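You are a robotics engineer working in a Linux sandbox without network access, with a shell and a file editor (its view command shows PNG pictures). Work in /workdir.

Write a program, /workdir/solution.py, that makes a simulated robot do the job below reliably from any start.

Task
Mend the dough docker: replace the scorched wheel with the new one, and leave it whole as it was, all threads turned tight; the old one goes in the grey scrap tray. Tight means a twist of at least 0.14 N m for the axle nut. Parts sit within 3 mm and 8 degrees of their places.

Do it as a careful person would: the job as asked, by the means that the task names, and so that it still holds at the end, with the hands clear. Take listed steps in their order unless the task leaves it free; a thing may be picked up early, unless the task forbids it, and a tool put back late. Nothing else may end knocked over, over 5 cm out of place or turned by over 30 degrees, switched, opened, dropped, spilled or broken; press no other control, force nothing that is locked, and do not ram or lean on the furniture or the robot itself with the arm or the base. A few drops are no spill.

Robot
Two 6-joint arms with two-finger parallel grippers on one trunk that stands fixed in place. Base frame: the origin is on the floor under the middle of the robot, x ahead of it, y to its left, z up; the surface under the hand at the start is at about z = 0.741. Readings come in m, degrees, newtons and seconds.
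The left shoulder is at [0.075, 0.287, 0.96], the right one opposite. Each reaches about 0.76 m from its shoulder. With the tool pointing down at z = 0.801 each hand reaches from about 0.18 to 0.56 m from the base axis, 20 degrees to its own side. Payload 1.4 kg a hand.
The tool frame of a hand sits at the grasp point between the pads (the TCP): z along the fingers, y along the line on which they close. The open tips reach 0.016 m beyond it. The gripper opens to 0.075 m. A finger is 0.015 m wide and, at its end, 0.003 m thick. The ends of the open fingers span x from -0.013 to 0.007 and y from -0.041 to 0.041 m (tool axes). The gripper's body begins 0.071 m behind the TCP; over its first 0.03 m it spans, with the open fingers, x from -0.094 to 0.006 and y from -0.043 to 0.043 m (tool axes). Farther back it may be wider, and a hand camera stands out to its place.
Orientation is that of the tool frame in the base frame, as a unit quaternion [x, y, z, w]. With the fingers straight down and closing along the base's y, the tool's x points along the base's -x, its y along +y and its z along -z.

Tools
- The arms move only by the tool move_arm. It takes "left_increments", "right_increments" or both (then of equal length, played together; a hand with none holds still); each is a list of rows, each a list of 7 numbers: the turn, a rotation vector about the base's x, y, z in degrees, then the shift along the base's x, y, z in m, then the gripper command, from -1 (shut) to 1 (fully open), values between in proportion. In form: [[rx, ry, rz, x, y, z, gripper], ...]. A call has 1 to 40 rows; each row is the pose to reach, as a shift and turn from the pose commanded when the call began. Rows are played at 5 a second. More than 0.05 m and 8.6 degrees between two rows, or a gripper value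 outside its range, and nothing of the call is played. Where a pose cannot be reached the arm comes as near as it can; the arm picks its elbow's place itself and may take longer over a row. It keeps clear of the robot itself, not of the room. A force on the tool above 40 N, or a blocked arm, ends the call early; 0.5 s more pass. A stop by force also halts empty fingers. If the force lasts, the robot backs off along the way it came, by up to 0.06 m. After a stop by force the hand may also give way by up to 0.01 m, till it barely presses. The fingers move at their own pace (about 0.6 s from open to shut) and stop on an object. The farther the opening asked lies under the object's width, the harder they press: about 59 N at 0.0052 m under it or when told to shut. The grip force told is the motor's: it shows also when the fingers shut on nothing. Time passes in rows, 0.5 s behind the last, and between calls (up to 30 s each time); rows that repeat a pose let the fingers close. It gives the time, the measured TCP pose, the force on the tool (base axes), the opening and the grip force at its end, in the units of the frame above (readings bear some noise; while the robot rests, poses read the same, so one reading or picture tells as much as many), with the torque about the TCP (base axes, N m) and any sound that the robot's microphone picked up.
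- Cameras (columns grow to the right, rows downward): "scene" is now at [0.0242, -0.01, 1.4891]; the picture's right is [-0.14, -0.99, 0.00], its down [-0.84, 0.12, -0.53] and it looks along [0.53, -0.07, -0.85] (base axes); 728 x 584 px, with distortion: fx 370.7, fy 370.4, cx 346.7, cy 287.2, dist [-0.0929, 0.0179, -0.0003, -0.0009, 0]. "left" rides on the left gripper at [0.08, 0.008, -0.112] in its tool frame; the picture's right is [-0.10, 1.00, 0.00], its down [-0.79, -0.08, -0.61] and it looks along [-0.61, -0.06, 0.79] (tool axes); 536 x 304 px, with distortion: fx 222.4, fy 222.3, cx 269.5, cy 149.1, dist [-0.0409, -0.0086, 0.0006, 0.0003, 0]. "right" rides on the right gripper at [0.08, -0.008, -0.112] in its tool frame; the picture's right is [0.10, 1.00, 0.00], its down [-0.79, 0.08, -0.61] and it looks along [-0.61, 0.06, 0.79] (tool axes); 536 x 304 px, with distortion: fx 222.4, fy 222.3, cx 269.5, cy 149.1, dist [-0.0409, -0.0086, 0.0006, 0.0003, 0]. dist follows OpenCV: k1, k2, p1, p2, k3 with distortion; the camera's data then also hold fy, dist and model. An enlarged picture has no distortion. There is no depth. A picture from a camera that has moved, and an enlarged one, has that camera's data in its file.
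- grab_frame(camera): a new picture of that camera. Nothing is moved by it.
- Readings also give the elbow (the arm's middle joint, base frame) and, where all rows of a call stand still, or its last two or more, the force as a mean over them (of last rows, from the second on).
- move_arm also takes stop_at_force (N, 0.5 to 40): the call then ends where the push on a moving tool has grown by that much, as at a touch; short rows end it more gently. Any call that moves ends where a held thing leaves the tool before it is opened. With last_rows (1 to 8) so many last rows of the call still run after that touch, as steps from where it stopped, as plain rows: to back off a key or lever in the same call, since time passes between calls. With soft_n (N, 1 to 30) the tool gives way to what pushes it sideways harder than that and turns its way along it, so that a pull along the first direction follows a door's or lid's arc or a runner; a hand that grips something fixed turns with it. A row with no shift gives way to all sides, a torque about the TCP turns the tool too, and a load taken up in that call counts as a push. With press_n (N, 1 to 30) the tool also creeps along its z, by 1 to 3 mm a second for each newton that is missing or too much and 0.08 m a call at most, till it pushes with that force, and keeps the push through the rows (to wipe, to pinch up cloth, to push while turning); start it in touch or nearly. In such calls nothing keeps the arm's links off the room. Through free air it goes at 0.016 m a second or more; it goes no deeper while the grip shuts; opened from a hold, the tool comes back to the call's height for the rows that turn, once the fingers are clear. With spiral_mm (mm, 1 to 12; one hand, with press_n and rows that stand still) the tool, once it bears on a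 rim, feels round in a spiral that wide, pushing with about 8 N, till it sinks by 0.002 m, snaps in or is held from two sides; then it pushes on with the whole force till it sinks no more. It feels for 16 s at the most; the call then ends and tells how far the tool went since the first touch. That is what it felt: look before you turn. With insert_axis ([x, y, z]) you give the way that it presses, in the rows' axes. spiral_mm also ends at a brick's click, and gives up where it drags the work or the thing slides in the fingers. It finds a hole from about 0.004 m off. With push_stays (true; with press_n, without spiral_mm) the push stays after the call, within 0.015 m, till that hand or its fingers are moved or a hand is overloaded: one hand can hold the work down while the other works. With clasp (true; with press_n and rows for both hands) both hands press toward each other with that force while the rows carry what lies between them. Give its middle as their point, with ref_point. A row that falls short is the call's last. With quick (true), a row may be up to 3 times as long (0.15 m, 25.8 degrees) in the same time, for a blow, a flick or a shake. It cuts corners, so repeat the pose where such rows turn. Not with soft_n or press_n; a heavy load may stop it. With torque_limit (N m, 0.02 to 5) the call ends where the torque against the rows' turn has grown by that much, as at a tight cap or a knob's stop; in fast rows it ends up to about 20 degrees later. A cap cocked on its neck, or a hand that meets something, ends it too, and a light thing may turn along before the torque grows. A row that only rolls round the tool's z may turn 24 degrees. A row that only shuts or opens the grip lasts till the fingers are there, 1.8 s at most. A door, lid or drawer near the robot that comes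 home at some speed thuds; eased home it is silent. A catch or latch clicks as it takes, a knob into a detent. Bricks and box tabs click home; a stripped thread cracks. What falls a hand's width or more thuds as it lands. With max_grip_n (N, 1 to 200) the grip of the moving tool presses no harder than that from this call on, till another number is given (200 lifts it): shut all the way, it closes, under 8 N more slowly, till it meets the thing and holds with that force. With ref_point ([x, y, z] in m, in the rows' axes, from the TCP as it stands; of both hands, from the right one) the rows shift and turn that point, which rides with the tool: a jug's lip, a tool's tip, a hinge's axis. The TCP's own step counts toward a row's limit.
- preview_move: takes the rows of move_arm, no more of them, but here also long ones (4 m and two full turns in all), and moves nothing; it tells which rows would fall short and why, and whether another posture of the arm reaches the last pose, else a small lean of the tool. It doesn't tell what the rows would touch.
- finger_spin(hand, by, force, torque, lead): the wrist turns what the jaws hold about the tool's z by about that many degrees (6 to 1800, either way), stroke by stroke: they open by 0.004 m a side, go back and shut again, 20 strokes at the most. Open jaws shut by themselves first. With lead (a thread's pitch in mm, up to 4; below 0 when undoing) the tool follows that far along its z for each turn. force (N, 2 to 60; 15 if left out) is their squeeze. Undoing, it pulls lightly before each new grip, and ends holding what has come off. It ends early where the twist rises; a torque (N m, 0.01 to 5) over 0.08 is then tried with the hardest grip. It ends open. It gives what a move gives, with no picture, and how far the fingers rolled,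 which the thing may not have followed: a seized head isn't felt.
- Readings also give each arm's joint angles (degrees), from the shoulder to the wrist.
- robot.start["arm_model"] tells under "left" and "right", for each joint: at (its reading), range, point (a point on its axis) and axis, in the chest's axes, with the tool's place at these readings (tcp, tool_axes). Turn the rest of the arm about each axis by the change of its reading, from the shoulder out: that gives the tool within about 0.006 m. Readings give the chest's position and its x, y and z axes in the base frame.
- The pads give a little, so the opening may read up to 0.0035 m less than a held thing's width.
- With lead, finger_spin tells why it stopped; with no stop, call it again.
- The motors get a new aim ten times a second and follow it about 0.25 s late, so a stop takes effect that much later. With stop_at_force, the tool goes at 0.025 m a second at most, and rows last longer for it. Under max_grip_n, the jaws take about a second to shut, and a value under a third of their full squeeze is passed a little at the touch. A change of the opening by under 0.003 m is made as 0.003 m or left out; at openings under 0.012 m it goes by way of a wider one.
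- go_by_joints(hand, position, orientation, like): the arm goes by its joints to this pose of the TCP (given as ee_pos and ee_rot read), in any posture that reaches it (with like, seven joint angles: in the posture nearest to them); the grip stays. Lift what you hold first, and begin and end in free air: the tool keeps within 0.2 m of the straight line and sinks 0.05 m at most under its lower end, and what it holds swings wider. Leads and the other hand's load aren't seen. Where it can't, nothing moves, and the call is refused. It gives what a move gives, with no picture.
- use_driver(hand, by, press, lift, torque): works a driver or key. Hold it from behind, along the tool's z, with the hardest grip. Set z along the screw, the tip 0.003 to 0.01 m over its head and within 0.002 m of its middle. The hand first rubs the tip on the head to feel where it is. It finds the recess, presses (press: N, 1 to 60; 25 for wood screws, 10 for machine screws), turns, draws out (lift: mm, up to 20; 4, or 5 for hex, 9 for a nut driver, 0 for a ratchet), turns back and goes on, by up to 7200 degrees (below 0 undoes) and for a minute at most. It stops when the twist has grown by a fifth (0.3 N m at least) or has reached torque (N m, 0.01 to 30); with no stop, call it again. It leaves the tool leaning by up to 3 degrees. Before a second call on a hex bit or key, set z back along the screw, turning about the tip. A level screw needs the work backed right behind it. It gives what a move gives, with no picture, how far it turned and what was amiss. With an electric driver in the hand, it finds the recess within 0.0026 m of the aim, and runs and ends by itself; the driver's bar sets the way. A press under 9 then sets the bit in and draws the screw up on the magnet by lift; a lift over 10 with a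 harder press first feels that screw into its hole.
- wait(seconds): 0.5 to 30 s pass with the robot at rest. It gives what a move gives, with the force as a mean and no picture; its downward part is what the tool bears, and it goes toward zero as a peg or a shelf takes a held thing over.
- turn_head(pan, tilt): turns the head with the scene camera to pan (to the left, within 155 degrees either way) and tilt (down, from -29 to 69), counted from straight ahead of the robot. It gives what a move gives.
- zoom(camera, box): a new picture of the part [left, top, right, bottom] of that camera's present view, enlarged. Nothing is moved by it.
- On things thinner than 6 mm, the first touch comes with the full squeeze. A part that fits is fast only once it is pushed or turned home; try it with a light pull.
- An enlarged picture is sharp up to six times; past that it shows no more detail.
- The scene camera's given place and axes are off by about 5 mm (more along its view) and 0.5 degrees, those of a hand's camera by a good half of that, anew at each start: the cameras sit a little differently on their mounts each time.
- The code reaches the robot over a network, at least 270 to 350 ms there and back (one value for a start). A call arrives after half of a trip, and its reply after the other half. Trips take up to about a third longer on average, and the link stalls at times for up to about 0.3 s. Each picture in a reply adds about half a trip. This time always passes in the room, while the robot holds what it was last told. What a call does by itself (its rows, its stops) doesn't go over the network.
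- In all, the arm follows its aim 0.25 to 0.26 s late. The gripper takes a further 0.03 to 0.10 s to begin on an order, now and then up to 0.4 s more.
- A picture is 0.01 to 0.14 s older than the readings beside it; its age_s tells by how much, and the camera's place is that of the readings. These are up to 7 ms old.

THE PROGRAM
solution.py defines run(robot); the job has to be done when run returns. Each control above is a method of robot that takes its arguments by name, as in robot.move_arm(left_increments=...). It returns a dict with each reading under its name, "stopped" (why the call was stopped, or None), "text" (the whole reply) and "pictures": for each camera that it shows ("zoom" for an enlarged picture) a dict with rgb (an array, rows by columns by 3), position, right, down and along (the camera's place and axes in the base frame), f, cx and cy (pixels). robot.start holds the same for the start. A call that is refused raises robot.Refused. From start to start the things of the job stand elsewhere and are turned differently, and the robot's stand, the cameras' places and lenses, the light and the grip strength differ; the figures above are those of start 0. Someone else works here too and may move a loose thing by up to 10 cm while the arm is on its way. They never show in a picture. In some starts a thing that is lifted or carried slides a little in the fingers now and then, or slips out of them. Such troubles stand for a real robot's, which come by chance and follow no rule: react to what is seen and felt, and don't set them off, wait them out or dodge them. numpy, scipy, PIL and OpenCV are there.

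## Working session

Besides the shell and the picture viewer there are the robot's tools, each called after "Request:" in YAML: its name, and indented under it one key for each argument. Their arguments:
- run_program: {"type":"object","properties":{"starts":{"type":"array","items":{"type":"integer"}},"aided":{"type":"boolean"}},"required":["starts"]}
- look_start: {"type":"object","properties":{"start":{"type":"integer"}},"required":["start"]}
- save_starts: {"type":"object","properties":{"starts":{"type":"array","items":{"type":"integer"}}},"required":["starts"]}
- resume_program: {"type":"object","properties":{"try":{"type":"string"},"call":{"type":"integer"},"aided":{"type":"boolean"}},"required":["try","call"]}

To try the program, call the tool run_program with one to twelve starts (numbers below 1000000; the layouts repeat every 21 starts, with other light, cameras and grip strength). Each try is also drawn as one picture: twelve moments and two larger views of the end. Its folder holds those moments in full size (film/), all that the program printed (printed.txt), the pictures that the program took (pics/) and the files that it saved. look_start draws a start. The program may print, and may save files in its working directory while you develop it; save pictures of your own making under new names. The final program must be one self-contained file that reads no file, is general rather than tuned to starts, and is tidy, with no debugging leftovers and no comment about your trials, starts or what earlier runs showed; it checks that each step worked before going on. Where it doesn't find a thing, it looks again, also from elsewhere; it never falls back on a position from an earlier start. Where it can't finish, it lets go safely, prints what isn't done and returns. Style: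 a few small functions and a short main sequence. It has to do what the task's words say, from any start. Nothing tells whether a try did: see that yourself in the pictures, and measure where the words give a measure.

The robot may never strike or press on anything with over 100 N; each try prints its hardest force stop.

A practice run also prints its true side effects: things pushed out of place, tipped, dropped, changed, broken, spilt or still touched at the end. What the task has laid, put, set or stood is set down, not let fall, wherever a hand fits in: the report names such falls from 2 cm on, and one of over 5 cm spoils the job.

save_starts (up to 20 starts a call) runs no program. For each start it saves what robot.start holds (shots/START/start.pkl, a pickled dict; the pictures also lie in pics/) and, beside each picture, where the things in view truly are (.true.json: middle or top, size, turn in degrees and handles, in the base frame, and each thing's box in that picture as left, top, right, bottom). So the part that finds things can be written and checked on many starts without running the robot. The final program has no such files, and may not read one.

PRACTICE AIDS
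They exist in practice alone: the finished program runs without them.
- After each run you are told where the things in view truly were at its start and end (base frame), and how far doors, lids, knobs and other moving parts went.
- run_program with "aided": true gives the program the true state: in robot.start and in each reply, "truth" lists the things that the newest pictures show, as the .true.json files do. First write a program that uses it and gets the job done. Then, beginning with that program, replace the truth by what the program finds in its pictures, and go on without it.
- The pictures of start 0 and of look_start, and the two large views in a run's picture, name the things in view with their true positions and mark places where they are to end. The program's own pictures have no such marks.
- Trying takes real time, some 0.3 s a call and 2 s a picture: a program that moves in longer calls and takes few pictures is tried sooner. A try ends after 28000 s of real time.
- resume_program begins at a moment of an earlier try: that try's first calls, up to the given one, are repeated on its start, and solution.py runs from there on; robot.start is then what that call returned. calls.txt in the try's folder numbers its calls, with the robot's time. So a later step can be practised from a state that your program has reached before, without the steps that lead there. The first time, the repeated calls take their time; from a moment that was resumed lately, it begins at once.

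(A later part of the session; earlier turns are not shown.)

```bash
cd /workdir/dev; ls; wc -l src/*.py; cat src/a_vision.py
```

```text
__pycache__
benches.pkl
build.sh
cal.py
e1.py
e2.py
e3.py
e3c.py
e4.py
e5.py
e6.py
ed.py
ev.py
exp1.py
exp2.py
harness.py
kin.py
kv.py
lib0.py
mk.sh
mont.py
prog.py
reach.py
res1.py
sh.sh
src
src_021
sv.py
t1.py
t10.py
t11.py
t12.py
t13.py
t14.py
t2.py
t3.py
t4.py
t5.py
t6.py
t7.py
t8.py
t9.py
tb.py
util.py
vis0.py
  339 src/a_vision.py
  187 src/b_arm.py
  196 src/c_bench.py
  240 src/d_find.py
  354 src/e_work.py
 1316 total
"""Mend the dough docker: strip its axle down to the scorched wheel, put that in the scrap tray,
build the stack up again on the new wheel and tighten the nut.

Things are found by fitting their outlines to the edges in pictures: roughly with the scene
camera, then closely with a hand camera just before they are touched.
"""
from collections import namedtuple

import cv2
import numpy as np
from scipy.spatial import cKDTree
from scipy.spatial.transform import Rotation

MM = 1e-3
UP = np.array([0., 0., 1.])
EYE = np.eye(3)
norm = np.linalg.norm


class Snag(Exception):
    """A step did not work out."""


# ---------------------------------------------------------------- geometry

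def unit(v):
    return v / norm(v, axis=-1, keepdims=True)


def turn(vector):
    """Rotation matrix of a rotation vector in degrees."""
    return Rotation.from_rotvec(np.radians(vector)).as_matrix()


def turn_vector(R):
    return np.degrees(Rotation.from_matrix(R).as_rotvec())


def righting(axis):
    """The shortest turn that sets an axis upright."""
    return Rotation.align_vectors([UP], [axis])[0].as_matrix()


def bearing(v):
    return np.degrees(np.arctan2(v[1], v[0]))


def wrap(angle, period):
    return (angle + period / 2) % period - period / 2


def at_height(p, z):
    return np.array([p[0], p[1], z])


def best(entries):
    return max(entries, key=lambda entry: entry[0])


def grid(xs, ys, z):
    x, y = np.meshgrid(xs, ys, indexing='ij')
    return np.dstack([x, y, np.full(x.shape, z)])


# ---------------------------------------------------------------- shapes, in mm about each thing's origin

def rectangle(x0, x1, y, z, corner):
    return [line for side in (-y, y) for line in [[(x0 + corner, side, z), (x1 - corner, side, z)]]] + \
           [[(x, corner - y, z), (x, y - corner, z)] for x in (x0, x1)]


# size: radius of a ball that holds it; fold: its symmetry about z; tubes: solid (inner r, outer r, z, z);
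# rings: edges (r, z, depth of lobes); cones: (end, end, r, r); lines: straight edges.
Shape = namedtuple('Shape', 'size fold tubes rings cones lines', defaults=((), (), (), ()))
SPIKES = [((18 * np.cos(a), 18 * np.sin(a), z), (26.8 * np.cos(a), 26.8 * np.sin(a), z), 2.6, 1.2)
          for a in np.arange(12) * np.pi / 6 for z in (-3, 3)]
SHAPES = {
    'wheel': Shape(28, 12, [(6, 17.8, -6, 6)], [(17.66, 6, 0), (17.66, -6, 0), (7, 6, 0), (6, 5, 0)],
                   [((0, 0, -6), (0, 0, 6), 17.8, 17.8)] + SPIKES),
    'spacer': Shape(14, 0, [(6, 12.3, -6, 6)], [(12.16, 6, 0), (12.16, -6, 0), (7, 6, 0), (6, 5, 0)],
                    [((0, 0, -6), (0, 0, 6), 12.3, 12.3)]),
    'nut': Shape(18, 10, [(4.5, 14.5, -2.8, 9), (4.5, 8, -8.4, -2.8)],
                 [(5.4, 9, 0), (14.96, 9, .64), (14.96, -2.8, .64), (8, -8.4, 0)],
                 [((0, 0, -2.8), (0, 0, 9), 15.44, 15.44), ((0, 0, -8.4), (0, 0, -2.8), 8, 8)]),
    'axle': Shape(90, 12, [(-1, 5.3, -150, -13.7), (-1, 3.9, -13.7, 0)], [(3.07, 0, 0), (5.14, -13.7, 0)],
                  [((0, 0, -150), (0, 0, -15), 5.34, 5.34), ((0, 0, -13), (0, 0, -1.5), 3.9, 3.9)]),
    'finger': Shape(45, 0, lines=[[(-21, 0, -4), (-16.9, 0, 3.8), (-5.6, 0, 16), (6, 0, 16), (6, 2.7, 16),
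                                   (5.7, 7.3, -9)]]),
    'tray': Shape(95, 2, lines=[line for inset, z in ((1.5, 29), (3.5, 29), (5.5, 1), (7.5, 4))
                                for line in rectangle(inset - 75, 75 - inset, 55 - inset, z, 12)]),
    'jig': Shape(200, 1, cones=[((92, 0, 91), (194, 0, 91), 12.3, 12.3)], lines=rectangle(-48, 199, 39, 11, 4)),
}


def inside(kind, x, y, z):
    """Which of the points lie within a shape."""
    if kind == 'finger':
        back = 16 - z
        return ((y > .3) & (y < 2.4 + .18 * back + .5 * np.maximum(back - 26, 0)) & (back > .3)
                & (x < 5.7) & (x > -5.3 - np.minimum(.92 * back, 4.6 + .55 * back)))
    if kind == 'tray':
        return (abs(np.maximum(abs(x) - 73.2, abs(y) - 53.2) + .15 * (30 - z)) < 1.2) & (abs(z - 15) < 14.5)
    r = np.hypot(x, y)
    hit = np.zeros(r.shape, bool)
    for inner, outer, low, high in SHAPES[kind].tubes:
        hit |= (r > inner + .2) & (r < outer - .3) & (z > low + .2) & (z < high - .2)
    if kind == 'wheel':
        a = wrap(np.arctan2(y, x), np.pi / 6)
        out = r * np.cos(a)
        hit |= (out > 17) & (out < 26.6) & (np.hypot(r * np.sin(a), abs(z) - 3) < 2.35 - .16 * (out - 18))
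    return hit


def line_points(a, b, spacing):
    count = max(2, int(norm(b - a) / spacing))
    return a + (np.arange(count)[:, None] + .5) / count * (b - a), np.tile(b - a, (count, 1))


def ring_points(r, z, lobes):
    a = np.linspace(0, 2 * np.pi, int(r * 5), endpoint=False)[:, None]
    out, round_ = np.hstack([np.cos(a), np.sin(a), 0 * a]), np.hstack([-np.sin(a), np.cos(a), 0 * a])
    radius = r + lobes * np.cos(10 * a)
    return out * radius + z * UP, round_ * radius - out * 10 * lobes * np.sin(10 * a)


def cone_points(a, b, ra, rb, eye):
    """The two flanks of a cone as seen from the eye."""
    a, b = np.array(a, float), np.array(b, float)
    axis = unit(b - a)
    along = (eye - a) @ axis
    across = eye - a - along * axis
    c = (ra + along * (rb - ra) / norm(b - a)) / norm(across)
    if abs(c) > .9:
        return []
    front, side = c * unit(across), np.sqrt(1 - c * c) * np.cross(axis, unit(across))
    return [line_points(a + ra * u, b + rb * u, 1.3) for u in (front - side, front + side)]


class Thing(namedtuple('Thing', 'kind p R', defaults=(EYE,))):
    """A shape at position p with axes R."""

    def moved(self, shift=0, by=EYE, about=0):
        return Thing(self.kind, about + by @ (self.p - about) + shift, by @ self.R)

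    def spun(self, angle):
        return Thing(self.kind, self.p, self.R @ turn(UP * angle))

    def outline(self, eye):
        """Points on its edges and their directions."""
        shape = SHAPES[self.kind]
        pieces = [ring_points(*ring) for ring in shape.rings]
        for cone in shape.cones:
            pieces += cone_points(*cone, (eye - self.p) @ self.R / MM)
        for line in map(np.array, shape.lines):
            pieces += [line_points(a, b, shape.size / 70) for a, b in zip(line, line[1:])]
        points, directions = map(np.vstack, zip(*pieces))
        return self.p + points * MM @ self.R.T, unit(directions) @ self.R.T

    def hides(self, points, eye):
        """Which of the points it hides from the eye."""
        size = SHAPES[self.kind].size
        start, ray = (points - self.p) @ self.R / MM, unit(eye - points) @ self.R
        nearest = -(start * ray).sum(1)
        hit = (norm(start + nearest[:, None] * ray, axis=1) < size) & (nearest > -size)
        t = np.linspace(np.maximum(.7, nearest[hit] - size), np.maximum(1., nearest[hit] + size), 16 + size)
        hit[hit] = inside(self.kind, *np.moveaxis(start[hit] + t[..., None] * ray[hit], -1, 0)).any(0)
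        return hit


# ---------------------------------------------------------------- fitting shapes to pictures

def project(pic, points):
    d = points - pic['position']
    depth = np.maximum(d @ pic['along'], 1e-3)
    return np.stack([pic['f'] * (d @ pic['right']) / depth + pic['cx'],
                     pic['f'] * (d @ pic['down']) / depth + pic['cy']], -1)


def in_view(pic, points, margin=3):
    uv = project(pic, points)
    return ((uv > margin) & (uv < np.array(pic['rgb'].shape[1::-1]) - 1 - margin)).all(-1)


def pixels_per_mm(pic, p):
    return pic['f'] * MM / max(.01, (p - pic['position']) @ pic['along'])


def zoom_box(pic, points):
    """The part of a camera's view that holds the points."""
    uv, size = project(pic, points), np.array(pic['rgb'].shape[1::-1])
    low = np.clip(uv.min(0), 0, size - 40)
    return [int(v) for v in (*low, *np.clip(uv.max(0), low + 40, size))]


def sample(image, uv):
    uv = uv.astype(np.float32)
    return cv2.remap(image, uv[..., 0], uv[..., 1], cv2.INTER_LINEAR)


def edges(pic, blur):
    """Squared colour gradient at each pixel: its doubled direction (two values) and its strength."""
    blur = round(max(.8, float(blur)), 1)
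    if ('edges', blur) not in pic:
        image = cv2.GaussianBlur(np.sqrt(pic['rgb'].astype(np.float32) + 4), (0, 0), blur)
        gx, gy = (cv2.Sobel(image, -1, dx, 1 - dx) * (blur / 8) for dx in (1, 0))
        xx, yy, xy = (gx * gx).sum(2), (gy * gy).sum(2), (gx * gy).sum(2)
        pic['edges', blur] = np.dstack([xx - yy, 2 * xy, xx + yy])
    return pic['edges', blur]


def visible_outline(pic, things, others=()):
    """Points on the edges that show, their directions, and which of the things each belongs to."""
    outlines = [thing.outline(pic['position']) for thing in things]
    points, directions = map(np.vstack, zip(*outlines))
    owners = np.repeat(range(len(things)), [len(own) for own, _ in outlines])
    shown = in_view(pic, points)
    for thing in (*things, *others):
        shown[shown] = ~thing.hides(points[shown], pic['position'])
    return points[shown], directions[shown], owners[shown]


def normals(pic, points, directions):
    """Pixels of outline points, the outline's normals there, and these with their angle doubled."""
    uv = project(pic, points)
    ny, nx = (unit(project(pic, points + 1e-4 * directions) - uv) * [1, -1]).T
    return uv, np.c_[nx, ny], np.c_[nx * nx - ny * ny, 2 * nx * ny]


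def agreement(field, cells, doubled, n):
    """How well an outline's directions agree with those of a padded field, for each shift by up to n cells."""
    (left, top), (right, bottom) = cells.min(0), cells.max(0) + 1
    template = np.zeros((bottom - top, right - left, 2), np.float32)
    np.add.at(template, (cells[:, 1] - top, cells[:, 0] - left), doubled)
    return cv2.matchTemplate(field[top:bottom + 2 * n, left:right + 2 * n], template, cv2.TM_CCORR)


def search(pic, things, reach, depths=(0,), phases=(0,), others=(), coarse=.6):
    """Slide the things over the picture together, each spun as suits it; the best agreement (up to 1) and where."""
    middle = things[0].p
    view, scale = unit(middle - pic['position']), pixels_per_mm(pic, middle)
    step = round(max(1, scale * coarse), 1)
    if ('slide', step) not in pic:
        field = edges(pic, scale * coarse * .75)
        field = field[..., :2] / (field[..., 2:] + np.float32(.12 ** 2))
        pic['slide', step] = cv2.resize(field, None, fx=1 / step, fy=1 / step, interpolation=cv2.INTER_AREA)
    n = int(reach / MM * scale / step)
    field = np.pad(pic['slide', step], ((n, n + 2), (n, n + 2), (0, 0)))
    scores = np.zeros((len(things), len(phases), len(depths), 2 * n + 1, 2 * n + 1), np.float32)
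    for a, phase in enumerate(phases):
        points, directions, owners = visible_outline(pic, [thing.spun(phase) for thing in things], others)
        for b, depth in enumerate(depths):
            shown = in_view(pic, points + view * depth)
            uv, _, doubled = normals(pic, points + view * depth, directions)
            cells = np.round((uv + .5) / step - .5).astype(int)
            for owner in set(owners[shown]):
                own = shown & (owners == owner)
                scores[owner, a, b] = agreement(field, cells[own], doubled[own], n) / max(60, len(points))
    total = scores.max(1).sum(0)
    b, j, i = np.unravel_index(total.argmax(), total.shape)
    slide = ((i - n) * pic['right'] + (j - n) * pic['down']) * step
    shift = view * depths[b] + slide * MM / pixels_per_mm(pic, middle + view * depths[b])
    return total.max(), [thing.spun(phases[a]).moved(shift) for thing, a in zip(things, scores[:, :, b, j, i].argmax(1))]


def nearest_edges(pic, uv, normal, doubled, width):
    """How far along each normal the nearest edge lies (pixels), and how sure that is."""
    offsets = np.arange(-max(2, width), max(2, width) + .01, .5)
    field = sample(edges(pic, width * .3), uv[:, None] + normal[:, None] * offsets[:, None])
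    strength = np.sqrt(np.maximum((field[..., :2] * doubled[:, None]).sum(2), 0))
    before, here, after = strength[:, :-2], strength[:, 1:-1], strength[:, 2:]
    sure = ((here >= before) & (here > after)) * here / (here + .15) * np.exp(-(offsets[1:-1] / offsets[0]) ** 2)
    exact = offsets[1:-1] + .25 * ((before - after) / np.minimum(before - 2 * here + after, -1e-9)).clip(-1, 1)
    best = np.arange(len(uv)), sure.argmax(1)
    return exact[best], sure[best]


def refine(pic, things, others=(), doubt=(10, 10, 10, 4, 30)):
    """Snap the outline to the edges, within the doubt of x, y, z, tilt and spin; the share that fits, and the things."""
    prior = np.diag(np.repeat(doubt, [1, 1, 1, 2, len(things)]) ** -2.)
    gone = np.zeros(len(prior))
    for width in np.array([1.8, 1.2, .8, .5]) * pixels_per_mm(pic, things[0].p):
        for _ in range(8):
            _, middle, axes = things[0]
            points, directions, owners = visible_outline(pic, things, others)
            if len(points) < 20:
                return 0, things
            uv, normal, doubled = normals(pic, points, directions)
            offset, sure = nearest_edges(pic, uv, normal, doubled, width)
            moves = [*(EYE * MM), *(np.radians(np.cross(axis, points - middle)) for axis in axes.T)]
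            J = np.stack([((project(pic, points + move / 100) - uv) * normal).sum(1) * 100 for move in moves], 1)
            J = np.c_[J[:, :5], J[:, 5:] * np.eye(len(things))[owners]]
            noise, x = max(.5, .25 * width), np.zeros(len(prior))
            for _ in range(4):
                weight = sure / (1 + ((offset - J @ x) / noise) ** 2) ** 1.5 / (2 * noise) ** 2
                x = np.linalg.solve(prior + J.T @ (J * weight[:, None]), J.T @ (weight * offset) - prior @ gone)
            gone += x
            things = [thing.spun(spin).moved(x[:3] * MM, turn(axes[:, :2] @ x[3:5]), middle)
                      for thing, spin in zip(things, x[5:])]
            if abs(J @ x).mean() < .02 * width:
                break
    return np.mean((sure > .25) & (abs(offset - J @ x) < max(.8, 1.3 * noise))), things


def phases_of(kind, step=3):
    """Turns about its axis at which to try a shape."""
    fold = SHAPES[kind].fold
    return np.arange(0, 360 / fold, step) if fold else (0,)


def colour(pic, thing, radius, z, others=()):
    """Log of the median colour on a circle (mm) about the thing's axis, taken at the spikes' angles."""
    a = np.arange(12) * np.pi / 6
    points = thing.p + np.vstack([np.c_[r * np.cos(a), r * np.sin(a), 0 * a + z]
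                                  for r in (radius - 1, radius, radius + 1)]) * MM @ thing.R.T
    for other in others:
        points = points[~other.hides(points, pic['position'])]
    points = points[in_view(pic, points)]
    if not len(points):
        return np.full(3, np.nan)
    return np.log(np.median(sample(pic['rgb'], project(pic, points)[None])[0], 0) + 4.)


def sweep(pic, kind, z, others=()):
    """Everything at height z that looks like the shape: (agreement, thing), the best first."""
    spacing, coarse = (.09, 2.5) if kind == 'tray' else (.06, .6)
    found = []
    for seed in grid(np.arange(.2, .81, spacing), np.arange(-.48, .55, spacing), z).reshape(-1, 3):
        thing = Thing(kind, seed)
        for reach, least, cover in ((spacing * .6, .2, ()), (.008, .25, others)):
            if not in_view(pic, thing.p, SHAPES[kind].size * pixels_per_mm(pic, thing.p) / 2):
                break
            score, (thing,) = search(pic, [thing], reach, phases=phases_of(kind, 6), others=cover, coarse=coarse)
            ray = thing.p - pic['position']
            thing = thing.moved(ray * (z - thing.p[2]) / ray[2])
            if score < least:
                break
        else:
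            found.append((score, thing))
    return sorted(found, key=lambda entry: -entry[0])
```

```bash
cd /workdir/dev; cat src/b_arm.py src/c_bench.py
```

```text
# ---------------------------------------------------------------- an arm and its camera

# How a part is held: the opening to come with and the width it reads when held (m), the height of the
# grip over the part's origin, how far the fingertips reach below the grip, and its underside (mm).
Hold = namedtuple('Hold', 'gap width rise below base')
HOLDS = {'nut': Hold(.048, .031, 3, 8, 8.4), 'wheel': Hold(.068, .0525, 0, 5, 6), 'spacer': Hold(.039, .0236, 0, 4.5, 6)}
OPEN = .075
SQUEEZE = 25
PITCH = 30      # the fingers lean outward by this much: straight down they do not reach the top of the axle
PITCHES = 0, 10, 15, 20, 25, PITCH, 35, 40, 45
AXES = 'right', 'down', 'along'


def tool_axes(heading, pitch):
    """Fingers down, leaning by the pitch toward the heading."""
    return turn(UP * heading) @ turn([0, -pitch, 0]) @ np.diag([-1., 1., -1.])


def hand_pose(kind, p, heading, pitch):
    """Pose of the tool that holds an upright part at p."""
    hold, R, slant = HOLDS[kind], tool_axes(heading, pitch), np.radians(pitch)
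    pad = np.array([-.5, 0, 16 - (hold.below - 6.5 * np.sin(slant)) / np.cos(slant)])
    return p + (hold.rise * UP - R @ pad) * MM, R


class Arm:
    """Poses are (position, axes) of the tool, with the axes put right by what the camera has seen."""

    def __init__(self, robot, side):
        self.robot, self.side = robot, side
        self.lean, self.mount = EYE, None
        self.held = self.pitch = self.table = None
        self.read(robot.start)
        self.aim, self.gap = (self.p, self.R), OPEN
        pic = robot.start['pictures'][side]
        self.camera = dict(pic, position=(pic['position'] - self.p) @ self.R, **{a: pic[a] @ self.R for a in AXES})
        model, joints = robot.start['arm_model'][side], [0, 1, 3, 4, 5, 6]
        self.model = {key: np.array(model[key], float)[joints] for key in ('at', 'range', 'point', 'axis')}
        self.model['point'] += robot.start['chest position']
        self.shoulder = self.model['point'][0]
        self.model['tool'] = np.add(model['tcp'], robot.start['chest position']), np.transpose(model['tool_axes'])

    def read(self, reply):
        self.p = np.array(reply[self.side + '_ee_pos'])
        self.R = self.lean @ Rotation.from_quat(reply[self.side + '_ee_rot']).as_matrix()
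        self.width = reply[self.side + '_width']
        self.torque = reply[self.side + '_moment'][2]

    def heading(self, p):
        return bearing(p - self.shoulder)

    def solve(self, ps, Rs):
        """For many poses: by how much the arm falls short of each, and where its joints then are."""
        model, (tcp, tool) = self.model, self.model['tool']
        angles, Rs = np.tile(model['at'], (len(ps), 1)), self.lean.T @ Rs
        for _ in range(25):
            R, shift, points, axes = np.tile(EYE, (len(ps), 1, 1)), 0, [], []
            for point, axis, angle in zip(model['point'], unit(model['axis']), (angles - model['at']).T):
                points.append(R @ point + shift)
                axes.append(R @ axis)
                R = R @ turn(np.outer(angle, axis))
                shift = points[-1] - R @ point
            points, axes, end = np.stack(points, 1), np.stack(axes, 1), R @ tcp + shift
            error = np.c_[ps - end, .2 * np.radians(turn_vector(Rs @ (R @ tool).swapaxes(1, 2)))]
            J = np.concatenate([np.cross(axes, end[:, None] - points), .2 * axes], 2)
            step = np.degrees(J @ np.linalg.solve(J.swapaxes(1, 2) @ J + 1e-4 * np.eye(6), error[..., None]))[..., 0]
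            step *= 25 / np.maximum(25, abs(step).max(1, keepdims=True))
            angles = np.clip(angles + step, *(model['range'] + [4, -4]).T)
        return norm(error, axis=1), points

    def rows(self, poses):
        p0, R0 = self.aim
        rows = [[*turn_vector(R @ R0.T) @ self.lean, *(p - p0), self.gap / OPEN * 2 - 1] for p, R in poses]
        return {self.side + '_increments': np.array(rows).tolist()}

    def can_reach(self, *poses):
        """Whether the poses can be reached once the other arm has made way."""
        text = self.robot.preview_move(**self.rows(poses))['text']
        return 'fall short' not in text or 'the other arm' in text

    def move(self, *poses, gap=None, step=.025, angle=8, **options):
        """Go straight through the poses; whether the arm got to the last."""
        self.gap = self.gap if gap is None else gap
        path = [self.aim]
        for p, R in poses:
            p0, R0 = path[-1]
            rotation = turn_vector(R @ R0.T)
            count = int(max(norm(p - p0) / step, norm(rotation) / angle) + .999) or 1
            path += [(p0 + t * (p - p0), turn(t * rotation) @ R0) for t in np.arange(1, count + 1) / count]
        for first in range(1, len(path), 40):
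            reply = self.robot.move_arm(**self.rows(path[first:first + 40]), **options)
            self.read(reply)
            self.aim = path[first:first + 40][-1]
            if reply['stopped'] or 'out of reach' in reply['text']:
                self.aim = self.p, self.R
                return False
        return True

    def go(self, *poses, **options):
        arrived = self.move(*poses, **options)
        if self.held and not self.grips(self.held.kind):
            raise Snag(f'the {self.held.kind} slipped out of the fingers')
        if not arrived:
            raise Snag(f'the {self.side} arm was stopped on its way')

    def aim_for(self, p, R):
        """The command that brings the tool to a pose if it keeps trailing as it does now."""
        return self.aim[0] + p - self.p, R @ self.R.T @ self.aim[1]

    def trim(self):
        """At rest in free air: take over whatever the tool is off its command beyond the usual friction."""
        self.aim = self.p + np.clip(self.aim[0] - self.p, -1.5 * MM, 1.5 * MM), self.aim[1]

    def settle(self, p, R):
        """Come to a pose exactly, and from above, as friction holds a risen arm too low; whether it got down."""
        if self.p[2] > p[2] + .012:
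            self.go((p + .006 * UP, R), step=.008)
        self.lower(p, R)
        for _ in range(2):
            if norm((p - self.p)[:2]) > MM:
                self.go(self.aim_for(at_height(p, self.p[2]), R))
        return self.p[2] < p[2] + .003

    def lower(self, p, R):
        """Sink toward a pose in short steps; whether it got there without bearing on something."""
        for _ in range(40):
            z = self.p[2]
            if z < p[2] + MM:
                return True
            self.go(self.aim_for(at_height(p, z - np.clip(z - p[2], .002, .004)), R))
            if z - self.p[2] < MM and self.p[2] - self.aim[0][2] > .006:
                break
        return False

    def shut_on(self, kind, squeeze=SQUEEZE):
        self.go(self.aim, gap=0, max_grip_n=squeeze)
        if not self.grips(kind):
            self.open(HOLDS[kind].gap)
            raise Snag(f'the fingers missed the {kind}')

    def open(self, gap):
        self.held = None
        self.go(self.aim, gap=gap)

    def grips(self, kind):
        return abs(self.width - HOLDS[kind].width) < .004

    def fingers(self):
        return [Thing('finger', self.p + self.R[:, 1] * side * self.width / 2, self.R * [1, side, 1])
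                for side in (1, -1)]

    def hold(self, part):
        self.held = part.moved(-self.p).moved(0, self.R.T)

    def holds_for(self, pitch):
        return self.held is not None and self.pitch == min(pitch, PITCH)

    def in_hand(self):
        return [self.held.moved(self.p, self.R)] if self.held else []

    def look(self, middle, radius):
        """An enlarged picture of a ball, with the camera's place put right."""
        lens = self.camera['position'] - (0 if self.mount is None else self.mount)
        view = dict(self.camera, position=self.p + self.R @ lens, **{a: self.R @ self.camera[a] for a in AXES})
        box = zoom_box(view, middle + radius * np.array([view['right'], view['down']]).sum(0) * [[1], [-1]])
        pic = self.robot.zoom(camera=self.side, box=box)['pictures']['zoom']
        self.p = pic['position'] - self.lean.T @ self.R @ self.camera['position']
        return dict(pic, position=self.p + self.R @ lens, **{a: self.lean @ pic[a] for a in AXES})

    def calibrate(self):
        """Find from the open fingers in its picture where the camera really sits."""
        pic = self.look(self.p, .032)
        _, fingers = search(pic, self.fingers(), .012, np.arange(-10, 11, 2) * MM)
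        fit, fingers = refine(pic, fingers, doubt=(10, 10, 10, .01, .01))
        if fit > .6:
            self.mount = (fingers[0].p - self.fingers()[0].p) @ self.R

    def level(self, pic, thing):
        """Correct the tool's axes, and the picture's, by a thing known to stand upright; the thing, corrected."""
        tilt = turn_vector(righting(thing.R[:, 2]) @ self.lean) * [1, 1, 0]
        lean = turn(tilt * 8 / max(8, norm(tilt)))
        by = lean @ self.lean.T
        self.lean, self.R, self.aim = lean, by @ self.R, (self.aim[0], by @ self.aim[1])
        pic.update(position=self.p + by @ (pic['position'] - self.p), **{a: by @ pic[a] for a in AXES})
        return thing.moved(0, by, self.p)


# ---------------------------------------------------------------- what stands where

LEVELS = 11                 # wheels and spacers in turn, from the foot of the axle
AXLE_HEIGHT = .1675         # top of the axle over the table
TIGHT = .14                 # N m
NUT_TIGHT, NUT_FREE = -.0049, .0026     # the nut's origin over the top of the axle
# Jig, upright, handle and fork as blocks (mm): middle along the frame, half length, half width, height.
DOCKER = [(76, 124, 39, 16), (71, 3, 13, 102), (133, 62, 13, 104), (138, 9, 25, 104)]
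# The tray's floor and walls (mm): middle, half length, half width, height.
TRAY = [(0, 0, 75, 55, -10), (0, 52, 75, 3, 30), (0, -52, 75, 3, 30), (72, 0, 3, 55, 30), (-72, 0, 3, 55, 30)]
# The hand as balls (mm, tool axes): one finger from its pad, and the body with wrist, camera and line of sight.
FINGER = [(x, 3, z, 4) for x, z in ((2, 12), (2, -3), (2, -20), (2, -40), (-4, 12), (-14, 1), (-23, -14), (-34, -32))] + \
         [(-12, 8, -22, 6), (-18, 13, -45, 9), (-50, 6, -50, 8)] + [(x, 14, -66, 12) for x in (-84, -58, -32, -6)]
BODY = [(x, y, -82, 12) for x in (-84, -58, -32, -6) for y in (-33, 0, 33)] + \
       [(-44, 0, z, 32) for z in (-115, -150, -185)] + \
       [(-100, 0, -195, 38), (84, 0, -115, 26), (45, 0, -128, 12), (55, 0, -85, 10), (30, 0, -50, 10)]
NEW, SCRAP, NUT = 'new wheel', 'scorched wheel', 'axle nut'
ROOMY, CRAMPED = .007, -.006     # clearance that the hand should have, and must have
TRAY_GAP = .06                   # opening of the fingers inside the tray
TRUNK = .156, .854               # front and top of the robot's own base
Way = namedtuple('Way', 'arm p heading pitch')


def kind_at(level):
    return 'spacer' if level % 2 else 'wheel'


def on_axle(axle, level):
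    return Thing(kind_at(level), axle.p - axle.R[:, 2] * (22.5 + 11.9 * (LEVELS - 1 - level)) * MM, axle.R)


def axle_of(part, level):
    return Thing('axle', 2 * part.p - on_axle(part, level).p, part.R)


def nut_on(axle, height):
    return Thing('nut', axle.p + axle.R[:, 2] * height, axle.R)


def block(p, top, yaw=0, length=0, width=0, rounding=0):
    """Something that stands on the table: a rounded rectangle (half sizes) up to a height."""
    return [p[0], p[1], top, np.radians(yaw), length, width, rounding]


def distances(points, blocks):
    """From each point to the nearest block."""
    best = np.ones(points.shape[:-1])
    for x, y, top, yaw, length, width, rounding in blocks:
        dx, dy, over = np.moveaxis(points - [x, y, top], -1, 0)
        u, v = dx * np.cos(yaw) + dy * np.sin(yaw), dy * np.cos(yaw) - dx * np.sin(yaw)
        aside = np.hypot(np.maximum(abs(u) - length, 0), np.maximum(abs(v) - width, 0)) - rounding
        best = np.minimum(best, np.hypot(np.maximum(aside, 0), np.maximum(over, 0)))
    return best


def hand_balls(gap):
    finger = np.add(FINGER, [0, gap / MM / 2, 0, 0])
    return np.vstack([finger, finger * [1, -1, 1, 1], BODY]) * MM


def roughness(pic, points):
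    """Strength of the edges at the points; that of bare table stays under 1."""
    blur = pixels_per_mm(pic, points.reshape(-1, 3).mean(0)) * 1.5
    strength = cv2.dilate(edges(pic, blur)[..., 2], np.ones((int(blur * 4) + 1,) * 2))
    return np.sqrt(sample(strength, project(pic, points))) * in_view(pic, points) / .3


def wall_shade(pic, tray):
    """Brightness of the tray's walls against its floor."""
    t = np.linspace(-.9, .9, 15)[:, None]
    square = np.vstack([np.hstack(pair) for side in (1, -1) for pair in ((t, 0 * t + side), (0 * t + side, t))])
    rings = [tray.p + np.c_[square * size, [z] * len(square)] * MM @ tray.R.T for size, z in (((70, 50), 16), ((55, 35), 4))]
    walls, floor = (sample(pic['rgb'], project(pic, ring)[None])[0, in_view(pic, ring)] for ring in rings)
    return np.median(walls) / (np.median(floor) + 1) if len(walls) and len(floor) else 1


class Bench:
    """What is known of the table: the docker, the tray, the loose parts by name, and other clutter."""

    def __init__(self, robot):
        self.robot = robot
        self.arms = [Arm(robot, side) for side in ('left', 'right')]
        self.table, self.offset = .741, np.zeros(3)
        self.arm = self.view = self.axle = self.frame = self.tray = self.scorched = None
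        self.count, self.nut = LEVELS, NUT_TIGHT
        self.loose, self.clutter = {}, np.zeros((0, 3))

    @property
    def cruise(self):
        """Height of the tool at which whatever it holds clears the docker."""
        return self.table + AXLE_HEIGHT + .045

    def shift(self, by):
        """Move all that the scene camera has seen, and will see."""
        self.offset, self.clutter, self.tray = self.offset + by, self.clutter + by, self.tray.moved(by)
        self.loose = {name: part.moved(by) for name, part in self.loose.items()}

    def stack(self):
        """The docker's parts from the top down."""
        nut = [] if self.nut is None else [nut_on(self.axle, self.nut)]
        return nut + [on_axle(self.axle, level) for level in reversed(range(self.count))]

    def blocks(self, but=None):
        along = turn(UP * self.frame)[:, 0]
        blocks = [block(self.axle.p + along * u * MM, self.table + top * MM, self.frame, length * MM, width * MM)
                  for u, length, width, top in DOCKER] + [block((0, 0), TRUNK[1], 0, TRUNK[0], .6)]
        if but != 'stack':
            blocks.append(block(self.axle.p, self.axle.p[2], rounding=.006))
            blocks += [block(part.p, part.p[2] + .009, rounding=SHAPES[part.kind].size * MM) for part in self.stack()[:3]]
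        blocks += [block(part.p, self.table + .016, rounding=SHAPES[part.kind].size * MM)
                   for name, part in self.loose.items() if name != but]
        if self.tray:
            blocks += [block(self.tray.p + self.tray.R @ [x, y, 0], self.table + top, bearing(self.tray.R[:, 0]), *size)
                       for x, y, *size, top in np.multiply(TRAY, MM)]
        return blocks

    def map_clutter(self, pics):
        """Note where the table is not bare although nothing known stands there or hides it."""
        cells = grid(np.arange(.2, .85, .008), np.arange(-.45, .55, .008), self.table)
        cells = cells[np.max([roughness(pic, cells) for pic in pics], 0) > 1]
        ray = pics[0]['position'] - cells
        sight = cells + ray / ray[:, 2:] * np.arange(0, .18, .012)[:, None, None]
        self.clutter = cells[distances(sight, self.blocks()).min(0) > .018]

    def clutter_room(self, points):
        """From each point to the nearest clutter, which may be of any height."""
        if not len(self.clutter):
            return np.ones(points.shape[:-1])
        return cKDTree(self.clutter[:, :2]).query(points[..., :2], distance_upper_bound=.1)[0]

    def room(self, arm, poses, gap, but=None):
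        """For each pose: the clearance to known things, less what the arm lacks in reach, and that to clutter."""
        ps, Rs = map(np.array, zip(*poses))
        short, joints = arm.solve(ps + unit((ps - arm.shoulder) * [1, 1, 0]) * .006, Rs)
        balls = hand_balls(gap)
        hand = ps[:, None] + balls[:, :3] @ Rs.swapaxes(1, 2)
        forearm = joints[:, 3, None] + np.linspace(0, 1, 8)[:, None] * (joints[:, 2] - joints[:, 3])[:, None]
        blocks, body = self.blocks(but), slice(-len(BODY), None)
        known = np.c_[distances(hand, blocks) - balls[:, 3], distances(forearm, blocks) - .04,
                      hand[:, body, 2] - balls[body, 3] - self.table].min(1, initial=.025)
        return known - 4 * short, (self.clutter_room(hand) - balls[:, 3]).min(1, initial=.03)

    def way_up(self, arm, pose, z):
        """Poses from a pose up to a height: straight up, but drawing back where the arm's reach runs out."""
        path, (p, R) = [pose], pose
        straight = arm.solve(at_height(p, z)[None], R[None])[0][0] < .1 * MM
        shifts = grid(*[np.linspace(-.012, .012, 7)] * 2, 0).reshape(-1, 3)
        while p[2] < z:
            p = at_height(p, z if straight else min(z, p[2] + .02))
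            if not straight:
                room, _ = self.room(arm, [(p + shift, R) for shift in shifts], arm.width)
                p = p + shifts[np.argmax(room - .1 * norm(shifts, axis=1))]
            path.append((p, R))
        return path

    def best_way(self, ways, kind, gap, but, least, costs=0, also=None):
        """Of the ways with at least so much room that the robot can take, the roomiest and most natural, or None."""
        poses = [hand_pose(kind, *way[1:]) for way in ways]
        known, clutter = np.zeros((2, len(ways)))
        for arm in {way.arm for way in ways}:
            own = [i for i, way in enumerate(ways) if way.arm is arm]
            known[own], clutter[own] = self.room(arm, [poses[i] for i in own], gap, but)
        odd = np.array([abs(way.heading - way.arm.heading(way.p)) + 2 * abs(way.pitch - PITCH) for way in ways])
        for i in [i for i in np.argsort(costs + odd * 1e-3 - 12 * known - 4 * clutter) if known[i] > least][:40]:
            arm = ways[i].arm
            up, over = (self.way_up(arm, pose, self.cruise)[-1] for pose in (arm.aim, poses[i]))
            if arm.can_reach(up, over, poses[i]) and (not also or also(ways[i])):
                return ways[i]
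        return None

    def way_to_take(self, name, part, arms, pitches, least=ROOMY):
        ways = [Way(arm, part.p, arm.heading(part.p) + swing, pitch)
                for arm in arms for pitch in pitches for swing in range(-90, 91, 3)]
        costs = np.array([.1 * norm(way.p - way.arm.shoulder) for way in ways])
        return self.best_way(ways, part.kind, HOLDS[part.kind].gap, name, least, costs)

    def way_to_park(self, arm, kind, near, also=None):
        """A free spot for the part in the hand, as near as may be to a place."""
        size = SHAPES[kind].size * MM
        spots = grid(np.arange(.26, .62, .02), np.arange(-.36, .5, .02), self.table + HOLDS[kind].base * MM).reshape(-1, 3)
        free = np.minimum(distances(spots, self.blocks()), self.clutter_room(spots)) - size
        ways = [Way(arm, spot, arm.heading(spot) + swing, arm.pitch) for spot in spots[free > .04] for swing in (0, -25, 25)]
        costs = np.array([norm((way.p - near)[:2]) + 2 * max(0, norm((way.p - arm.shoulder)[:2]) - .45) for way in ways])
        return self.best_way(ways, kind, HOLDS[kind].gap, None, ROOMY, costs, also)

    def way_into_tray(self):
        """Where the fingers must lean more than usual to get there, the wheel is tipped with them."""
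        offsets = grid(np.linspace(-.03, .03, 5), np.linspace(-.012, .012, 3), .004 + HOLDS['wheel'].base * MM)
        spots = self.tray.p + offsets.reshape(-1, 3) @ self.tray.R.T
        ways = [Way(arm, spot + UP * max(0, pitch - PITCH) * .5 * MM, arm.heading(spot) + swing, pitch)
                for arm in self.arms for pitch in (0, 15, PITCH, 38, 46, 50, 54) for spot in spots
                for swing in range(-60, 61, 6)]
        costs = np.array([3 * norm(way.p - self.tray.p) - .15 * way.arm.holds_for(way.pitch) for way in ways])
        return self.best_way(ways, 'wheel', TRAY_GAP, SCRAP, CRAMPED, costs)
```

```bash
cd /workdir/dev; cat src/d_find.py
```

```text
# ---------------------------------------------------------------- finding things

SEEN = .42      # a thing counts as seen where this share of its outline lies on edges


def rise(bench, arm, z, step=.015):
    arm.go(*bench.way_up(arm, arm.aim, z)[1:], step=step)


def step_aside(bench, arm):
    """Take an arm out of the other's way and out of the scene camera's view."""
    side = 1 if arm.side == 'left' else -1
    p = np.array([.27, .48 * side, 1.])
    if norm(arm.aim[0] - p) > .02:
        rise(bench, arm, bench.cruise)
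        arm.go((p, tool_axes(40 * side, 10)), step=.04)


def travel(bench, arm, pose, above=0, gap=None):
    """Go toward a pose and stop so far above it: up, across over everything, and down."""
    for other in bench.arms:
        if other is not arm:
            step_aside(bench, other)
    p, R = bench.way_up(arm, pose, pose[0][2] + above)[-1]
    path = [(p, R)]
    if norm((p - arm.aim[0])[:2]) > .02 or norm(turn_vector(R @ arm.aim[1].T)) > 8:
        rise(bench, arm, bench.cruise)
        *path, over = bench.way_up(arm, (p, R), bench.cruise)
        arm.go(over, gap=gap)
    sinks = p[2] < arm.aim[0][2] - .01
    arm.go(*path[::-1], gap=gap, step=.015)
    if sinks:
        arm.trim()


def calibrate(arm):
    p, R = arm.aim
    for swing in (0, 30, -30):
        arm.go((p, turn(UP * swing) @ R))
        arm.calibrate()
        if arm.mount is not None:
            return
    raise Snag(f'the {arm.side} hand camera does not show its fingers')


def scene_zoom(bench, points):
    """An enlarged scene picture, with the camera moved so that it agrees with the hand camera about the axle."""
    pic = bench.robot.zoom(camera='scene', box=zoom_box(bench.view, points - bench.offset))['pictures']['zoom']
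    return dict(pic, position=pic['position'] + bench.offset)


def scene_close_up(bench, p, radius):
    return scene_zoom(bench, p + radius * (bench.view['right'] + bench.view['down']) * [[1], [-1]])


def overview(bench):
    """Enlarged scene pictures that cover the table, with both arms out of the way."""
    for arm in bench.arms:
        step_aside(bench, arm)
    if bench.view is None:
        bench.robot.turn_head(pan=0, tilt=58)
        bench.view = bench.robot.grab_frame(camera='scene')['pictures']['scene']
    return [scene_zoom(bench, grid((.2, .8), ys, bench.table).reshape(-1, 3)) for ys in ((-.02, .52), (-.44, .14))]


def side_views(bench):
    """Hand camera pictures from both sides of the docker, which show what it hides from the scene camera."""
    for swing in (-45, 45, 0):
        for arm in bench.arms:
            heading = arm.heading(bench.axle.p) + swing
            pose = bench.axle.p + turn(UP * heading) @ [-.03, 0, .06], tool_axes(heading, 15)
            if not arm.held and arm.solve(*(np.array([v]) for v in pose))[0][0] < MM:
                travel(bench, arm, pose)
                yield arm.look(arm.p + turn(UP * heading) @ [.1, 0, -.2], .13)


def look_for(bench, kind, z, test, pics=None):
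    """The places where the scene camera, or failing that a hand camera, shows a thing that passes the test."""
    docker = [] if bench.axle is None else bench.stack()
    scene = pics or overview(bench)
    found = sorted(((score, pic, thing) for pic in scene for score, thing in sweep(pic, kind, z, docker)
                    if test(pic, thing)), key=lambda entry: -entry[0])
    seen = []
    for _, _, thing in found:
        if len(seen) < 4 and all(norm(thing.p - p) > .02 for p in seen):
            seen.append(thing.p)
            yield scene_close_up(bench, thing.p, .1 if kind != 'wheel' else .07), thing
    for pic in side_views(bench) if docker else ():
        for _, thing in sweep(pic, kind, z, docker)[:3]:
            if test(pic, thing):
                yield pic, thing


def find_docker(bench, pics):
    """The axle, the way the frame points and the level of the scorched wheel."""
    for pic, nut in look_for(bench, 'nut', bench.table + AXLE_HEIGHT + NUT_TIGHT, lambda *_: True, pics):
        bench.axle = Thing('axle', nut.p - NUT_TIGHT * UP)
        score, stack = search(pic, bench.stack()[1:7], .008, np.arange(-20, 21, 10) * MM, phases_of('wheel'))
        if score > .3:
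            break
    else:
        raise Snag('the docker was not found')
    _, stack = refine(pic, stack, bench.stack()[:1], doubt=(10, 10, 8, .3, 30))
    bench.axle = axle_of(stack[0], LEVELS - 1)
    bench.table = bench.axle.p[2] - AXLE_HEIGHT
    tones = {level: colour(pic, on_axle(bench.axle, level), 22, 5.4, bench.stack()) for level in range(0, LEVELS, 2)}
    bench.scorched = max(tones, key=lambda level: np.nan_to_num(tones[level][0] - 2 * tones[level][2], nan=-99))
    jig = Thing('jig', at_height(bench.axle.p, bench.table))
    _, (jig,) = best(search(tile, [jig], .004, phases=phases_of('jig', 2), coarse=2) for tile in pics)
    bench.frame = bearing(jig.R[:, 0])


def find_tray(bench, pics=None):
    for pic, tray in look_for(bench, 'tray', bench.table, lambda pic, tray: wall_shade(pic, tray) < .7, pics):
        score, things = search(pic, [tray], .01, phases=phases_of('tray'), coarse=1.6)
        _, (tray,) = refine(pic, things, doubt=(10, 10, .3, .1, 10))
        if score > .6 and wall_shade(pic, tray) < .55:
            bench.tray = tray
            return
    raise Snag('the scrap tray was not found')


def looks_like(pic, part, name, others=()):
    """Whether the colour of a part's face, against the table round it, suits the part."""
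    face = colour(pic, part, *{'nut': (10, 9), 'wheel': (12, 6), 'spacer': (9.5, 6)}[part.kind], others)
    red, green, blue = face - colour(pic, part, SHAPES[part.kind].size + 14, -6, others)
    if part.kind == 'spacer':
        return red - green > .4
    if part.kind == 'nut':
        return green < -.1 and red - green < .4
    return (red - blue > .35) == (name == SCRAP)


def find_part(bench, name, kind, pics=None):
    """Look all over the table for a part that is not where it was, or has not been seen yet."""
    bench.loose.pop(name, None)

    def plausible(pic, part):
        apart = all(norm((part.p - other.p)[:2]) > .02 for other in (bench.axle, *bench.loose.values()))
        return apart and looks_like(pic, part, name, bench.stack())

    for pic, part in look_for(bench, kind, bench.table + HOLDS[kind].base * MM, plausible, pics):
        score, things = search(pic, [part], .008, phases=phases_of(kind), others=bench.stack())
        fit, (part,) = refine(pic, things, bench.stack(), doubt=(10, 10, .3, .5, 30))
        if score > .4 and fit > .45 and plausible(pic, part):
            bench.loose[name] = part
            return
    raise Snag(f'the {name} was not found')


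def survey(bench):
    for arm in bench.arms:
        calibrate(arm)
    pics = overview(bench)
    find_docker(bench, pics)
    find_tray(bench, pics)
    find_part(bench, NEW, 'wheel', pics)
    bench.map_clutter(pics)
    way = bench.way_to_take('stack', bench.stack()[0], bench.arms, [PITCH])
    if not way:
        raise Snag('the nut is out of reach')
    bench.arm, guess = way.arm, bench.axle.p
    hover_over_axle(bench, 'nut')
    see_axle(bench, rough=True)
    bench.shift(bench.axle.p - guess)


def locate(pic, things, reach, others, doubt=(10, 10, 10, 4, 30)):
    """Find things that lie within the reach of their place; how well they fit, and the first of them."""
    depths = np.linspace(-reach, reach, 2 * int(reach / .006) + 3)
    score, things = search(pic, things, reach, depths, max((phases_of(thing.kind) for thing in things), key=len), others)
    fit, things = refine(pic, things, others, doubt)
    return fit * (score > .28), things[0]


def see_held(arm):
    """Measure how the part sits in the fingers now, as it may have slid."""
    pic = arm.look(arm.in_hand()[0].p, .026)
    fit, part = locate(pic, arm.in_hand(), .008, arm.fingers(), doubt=(5, 5, 5, 10, 30))
    if fit > SEEN:
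        arm.hold(part)


def see_axle(bench, unsure=(), rough=False):
    """Measure where the axle stands by the parts on it, with or without an unsure one; the picture."""
    arm = bench.arm
    if rough:
        things = [*unsure, *bench.stack()[:5]] + [bench.axle] * (bench.nut is None)
        pic = arm.look(things[1].p, .065)
        _, found = locate(pic, things, .024, arm.in_hand() + arm.fingers())
        bench.axle, *unsure = (thing.moved(found.p - things[0].p) for thing in (bench.axle, *unsure))
    stack = bench.stack()
    nut, parts = ([], stack[:4] + [bench.axle]) if bench.nut is None else (stack[:1], stack[1:5])
    bare = bench.axle.p - parts[0].p
    pic = arm.look(parts[0].p + .3 * bare, .027 + norm(bare) / 2)
    fit, part = best(locate(pic, [*parts, *unsure[:count]], .007, nut + arm.in_hand() + arm.fingers())
                     for count in range(len(unsure) + 1))
    if fit > SEEN:
        bench.axle = axle_of(arm.level(pic, part), bench.count - 1)
        arm.table = bench.table = bench.axle.p[2] - AXLE_HEIGHT
        return pic
    if rough:
        raise Snag('the axle was not seen')
    return see_axle(bench, unsure, rough=True)


def see_tray(bench, arm):
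    """Measure where the tray stands under the hand, or else look for it anew; how far it is from where it was thought."""
    before = bench.tray
    pic, others = arm.look(before.p + .015 * UP, .1), arm.in_hand() + arm.fingers()
    score, things = search(pic, [before], .035, np.linspace(-.025, .025, 11), (-3, 0, 3), others, coarse=1.2)
    _, (tray,) = refine(pic, things, others, doubt=(10, 10, 5, 2, 10))
    if score < .6 or wall_shade(pic, tray) > .7:
        find_tray(bench)
        raise Snag('the tray was not where it had been')
    arm.table, bench.tray = tray.p[2], Thing('tray', at_height(tray.p, bench.table), turn(UP * bearing(tray.R[:, 0])))
    return at_height(tray.p - before.p, 0)


def lift_over(bench, pic, seat):
    """How far above its seat a part is on the axle, or None if it is not on it."""
    others = [bench.axle, *(on_axle(bench.axle, level) for level in range(bench.count)[-2:]), *bench.arm.fingers()]
    for lift in np.arange(0, bench.axle.p[2] + .012 - seat.p[2], .004):
        score, (part,) = search(pic, [seat.moved(lift * UP)], .003, phases=phases_of(seat.kind), others=others)
        if score > .42:
            ray = part.p - pic['position']
            part = part.moved(ray * ((seat.p - part.p)[:2] @ ray[:2]) / (ray[:2] @ ray[:2]))
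            fit, (part,) = refine(pic, [part], others, doubt=(.15, .15, 5, 4, 30))
            if fit > .5:
                return part.p[2] - seat.p[2]
    return None


def see_nut(bench):
    """Measure how high the nut is on the axle; None if it is off."""
    lift = lift_over(bench, see_axle(bench), nut_on(bench.axle, NUT_TIGHT))
    bench.nut = None if lift is None else NUT_TIGHT + lift
    return bench.nut
```

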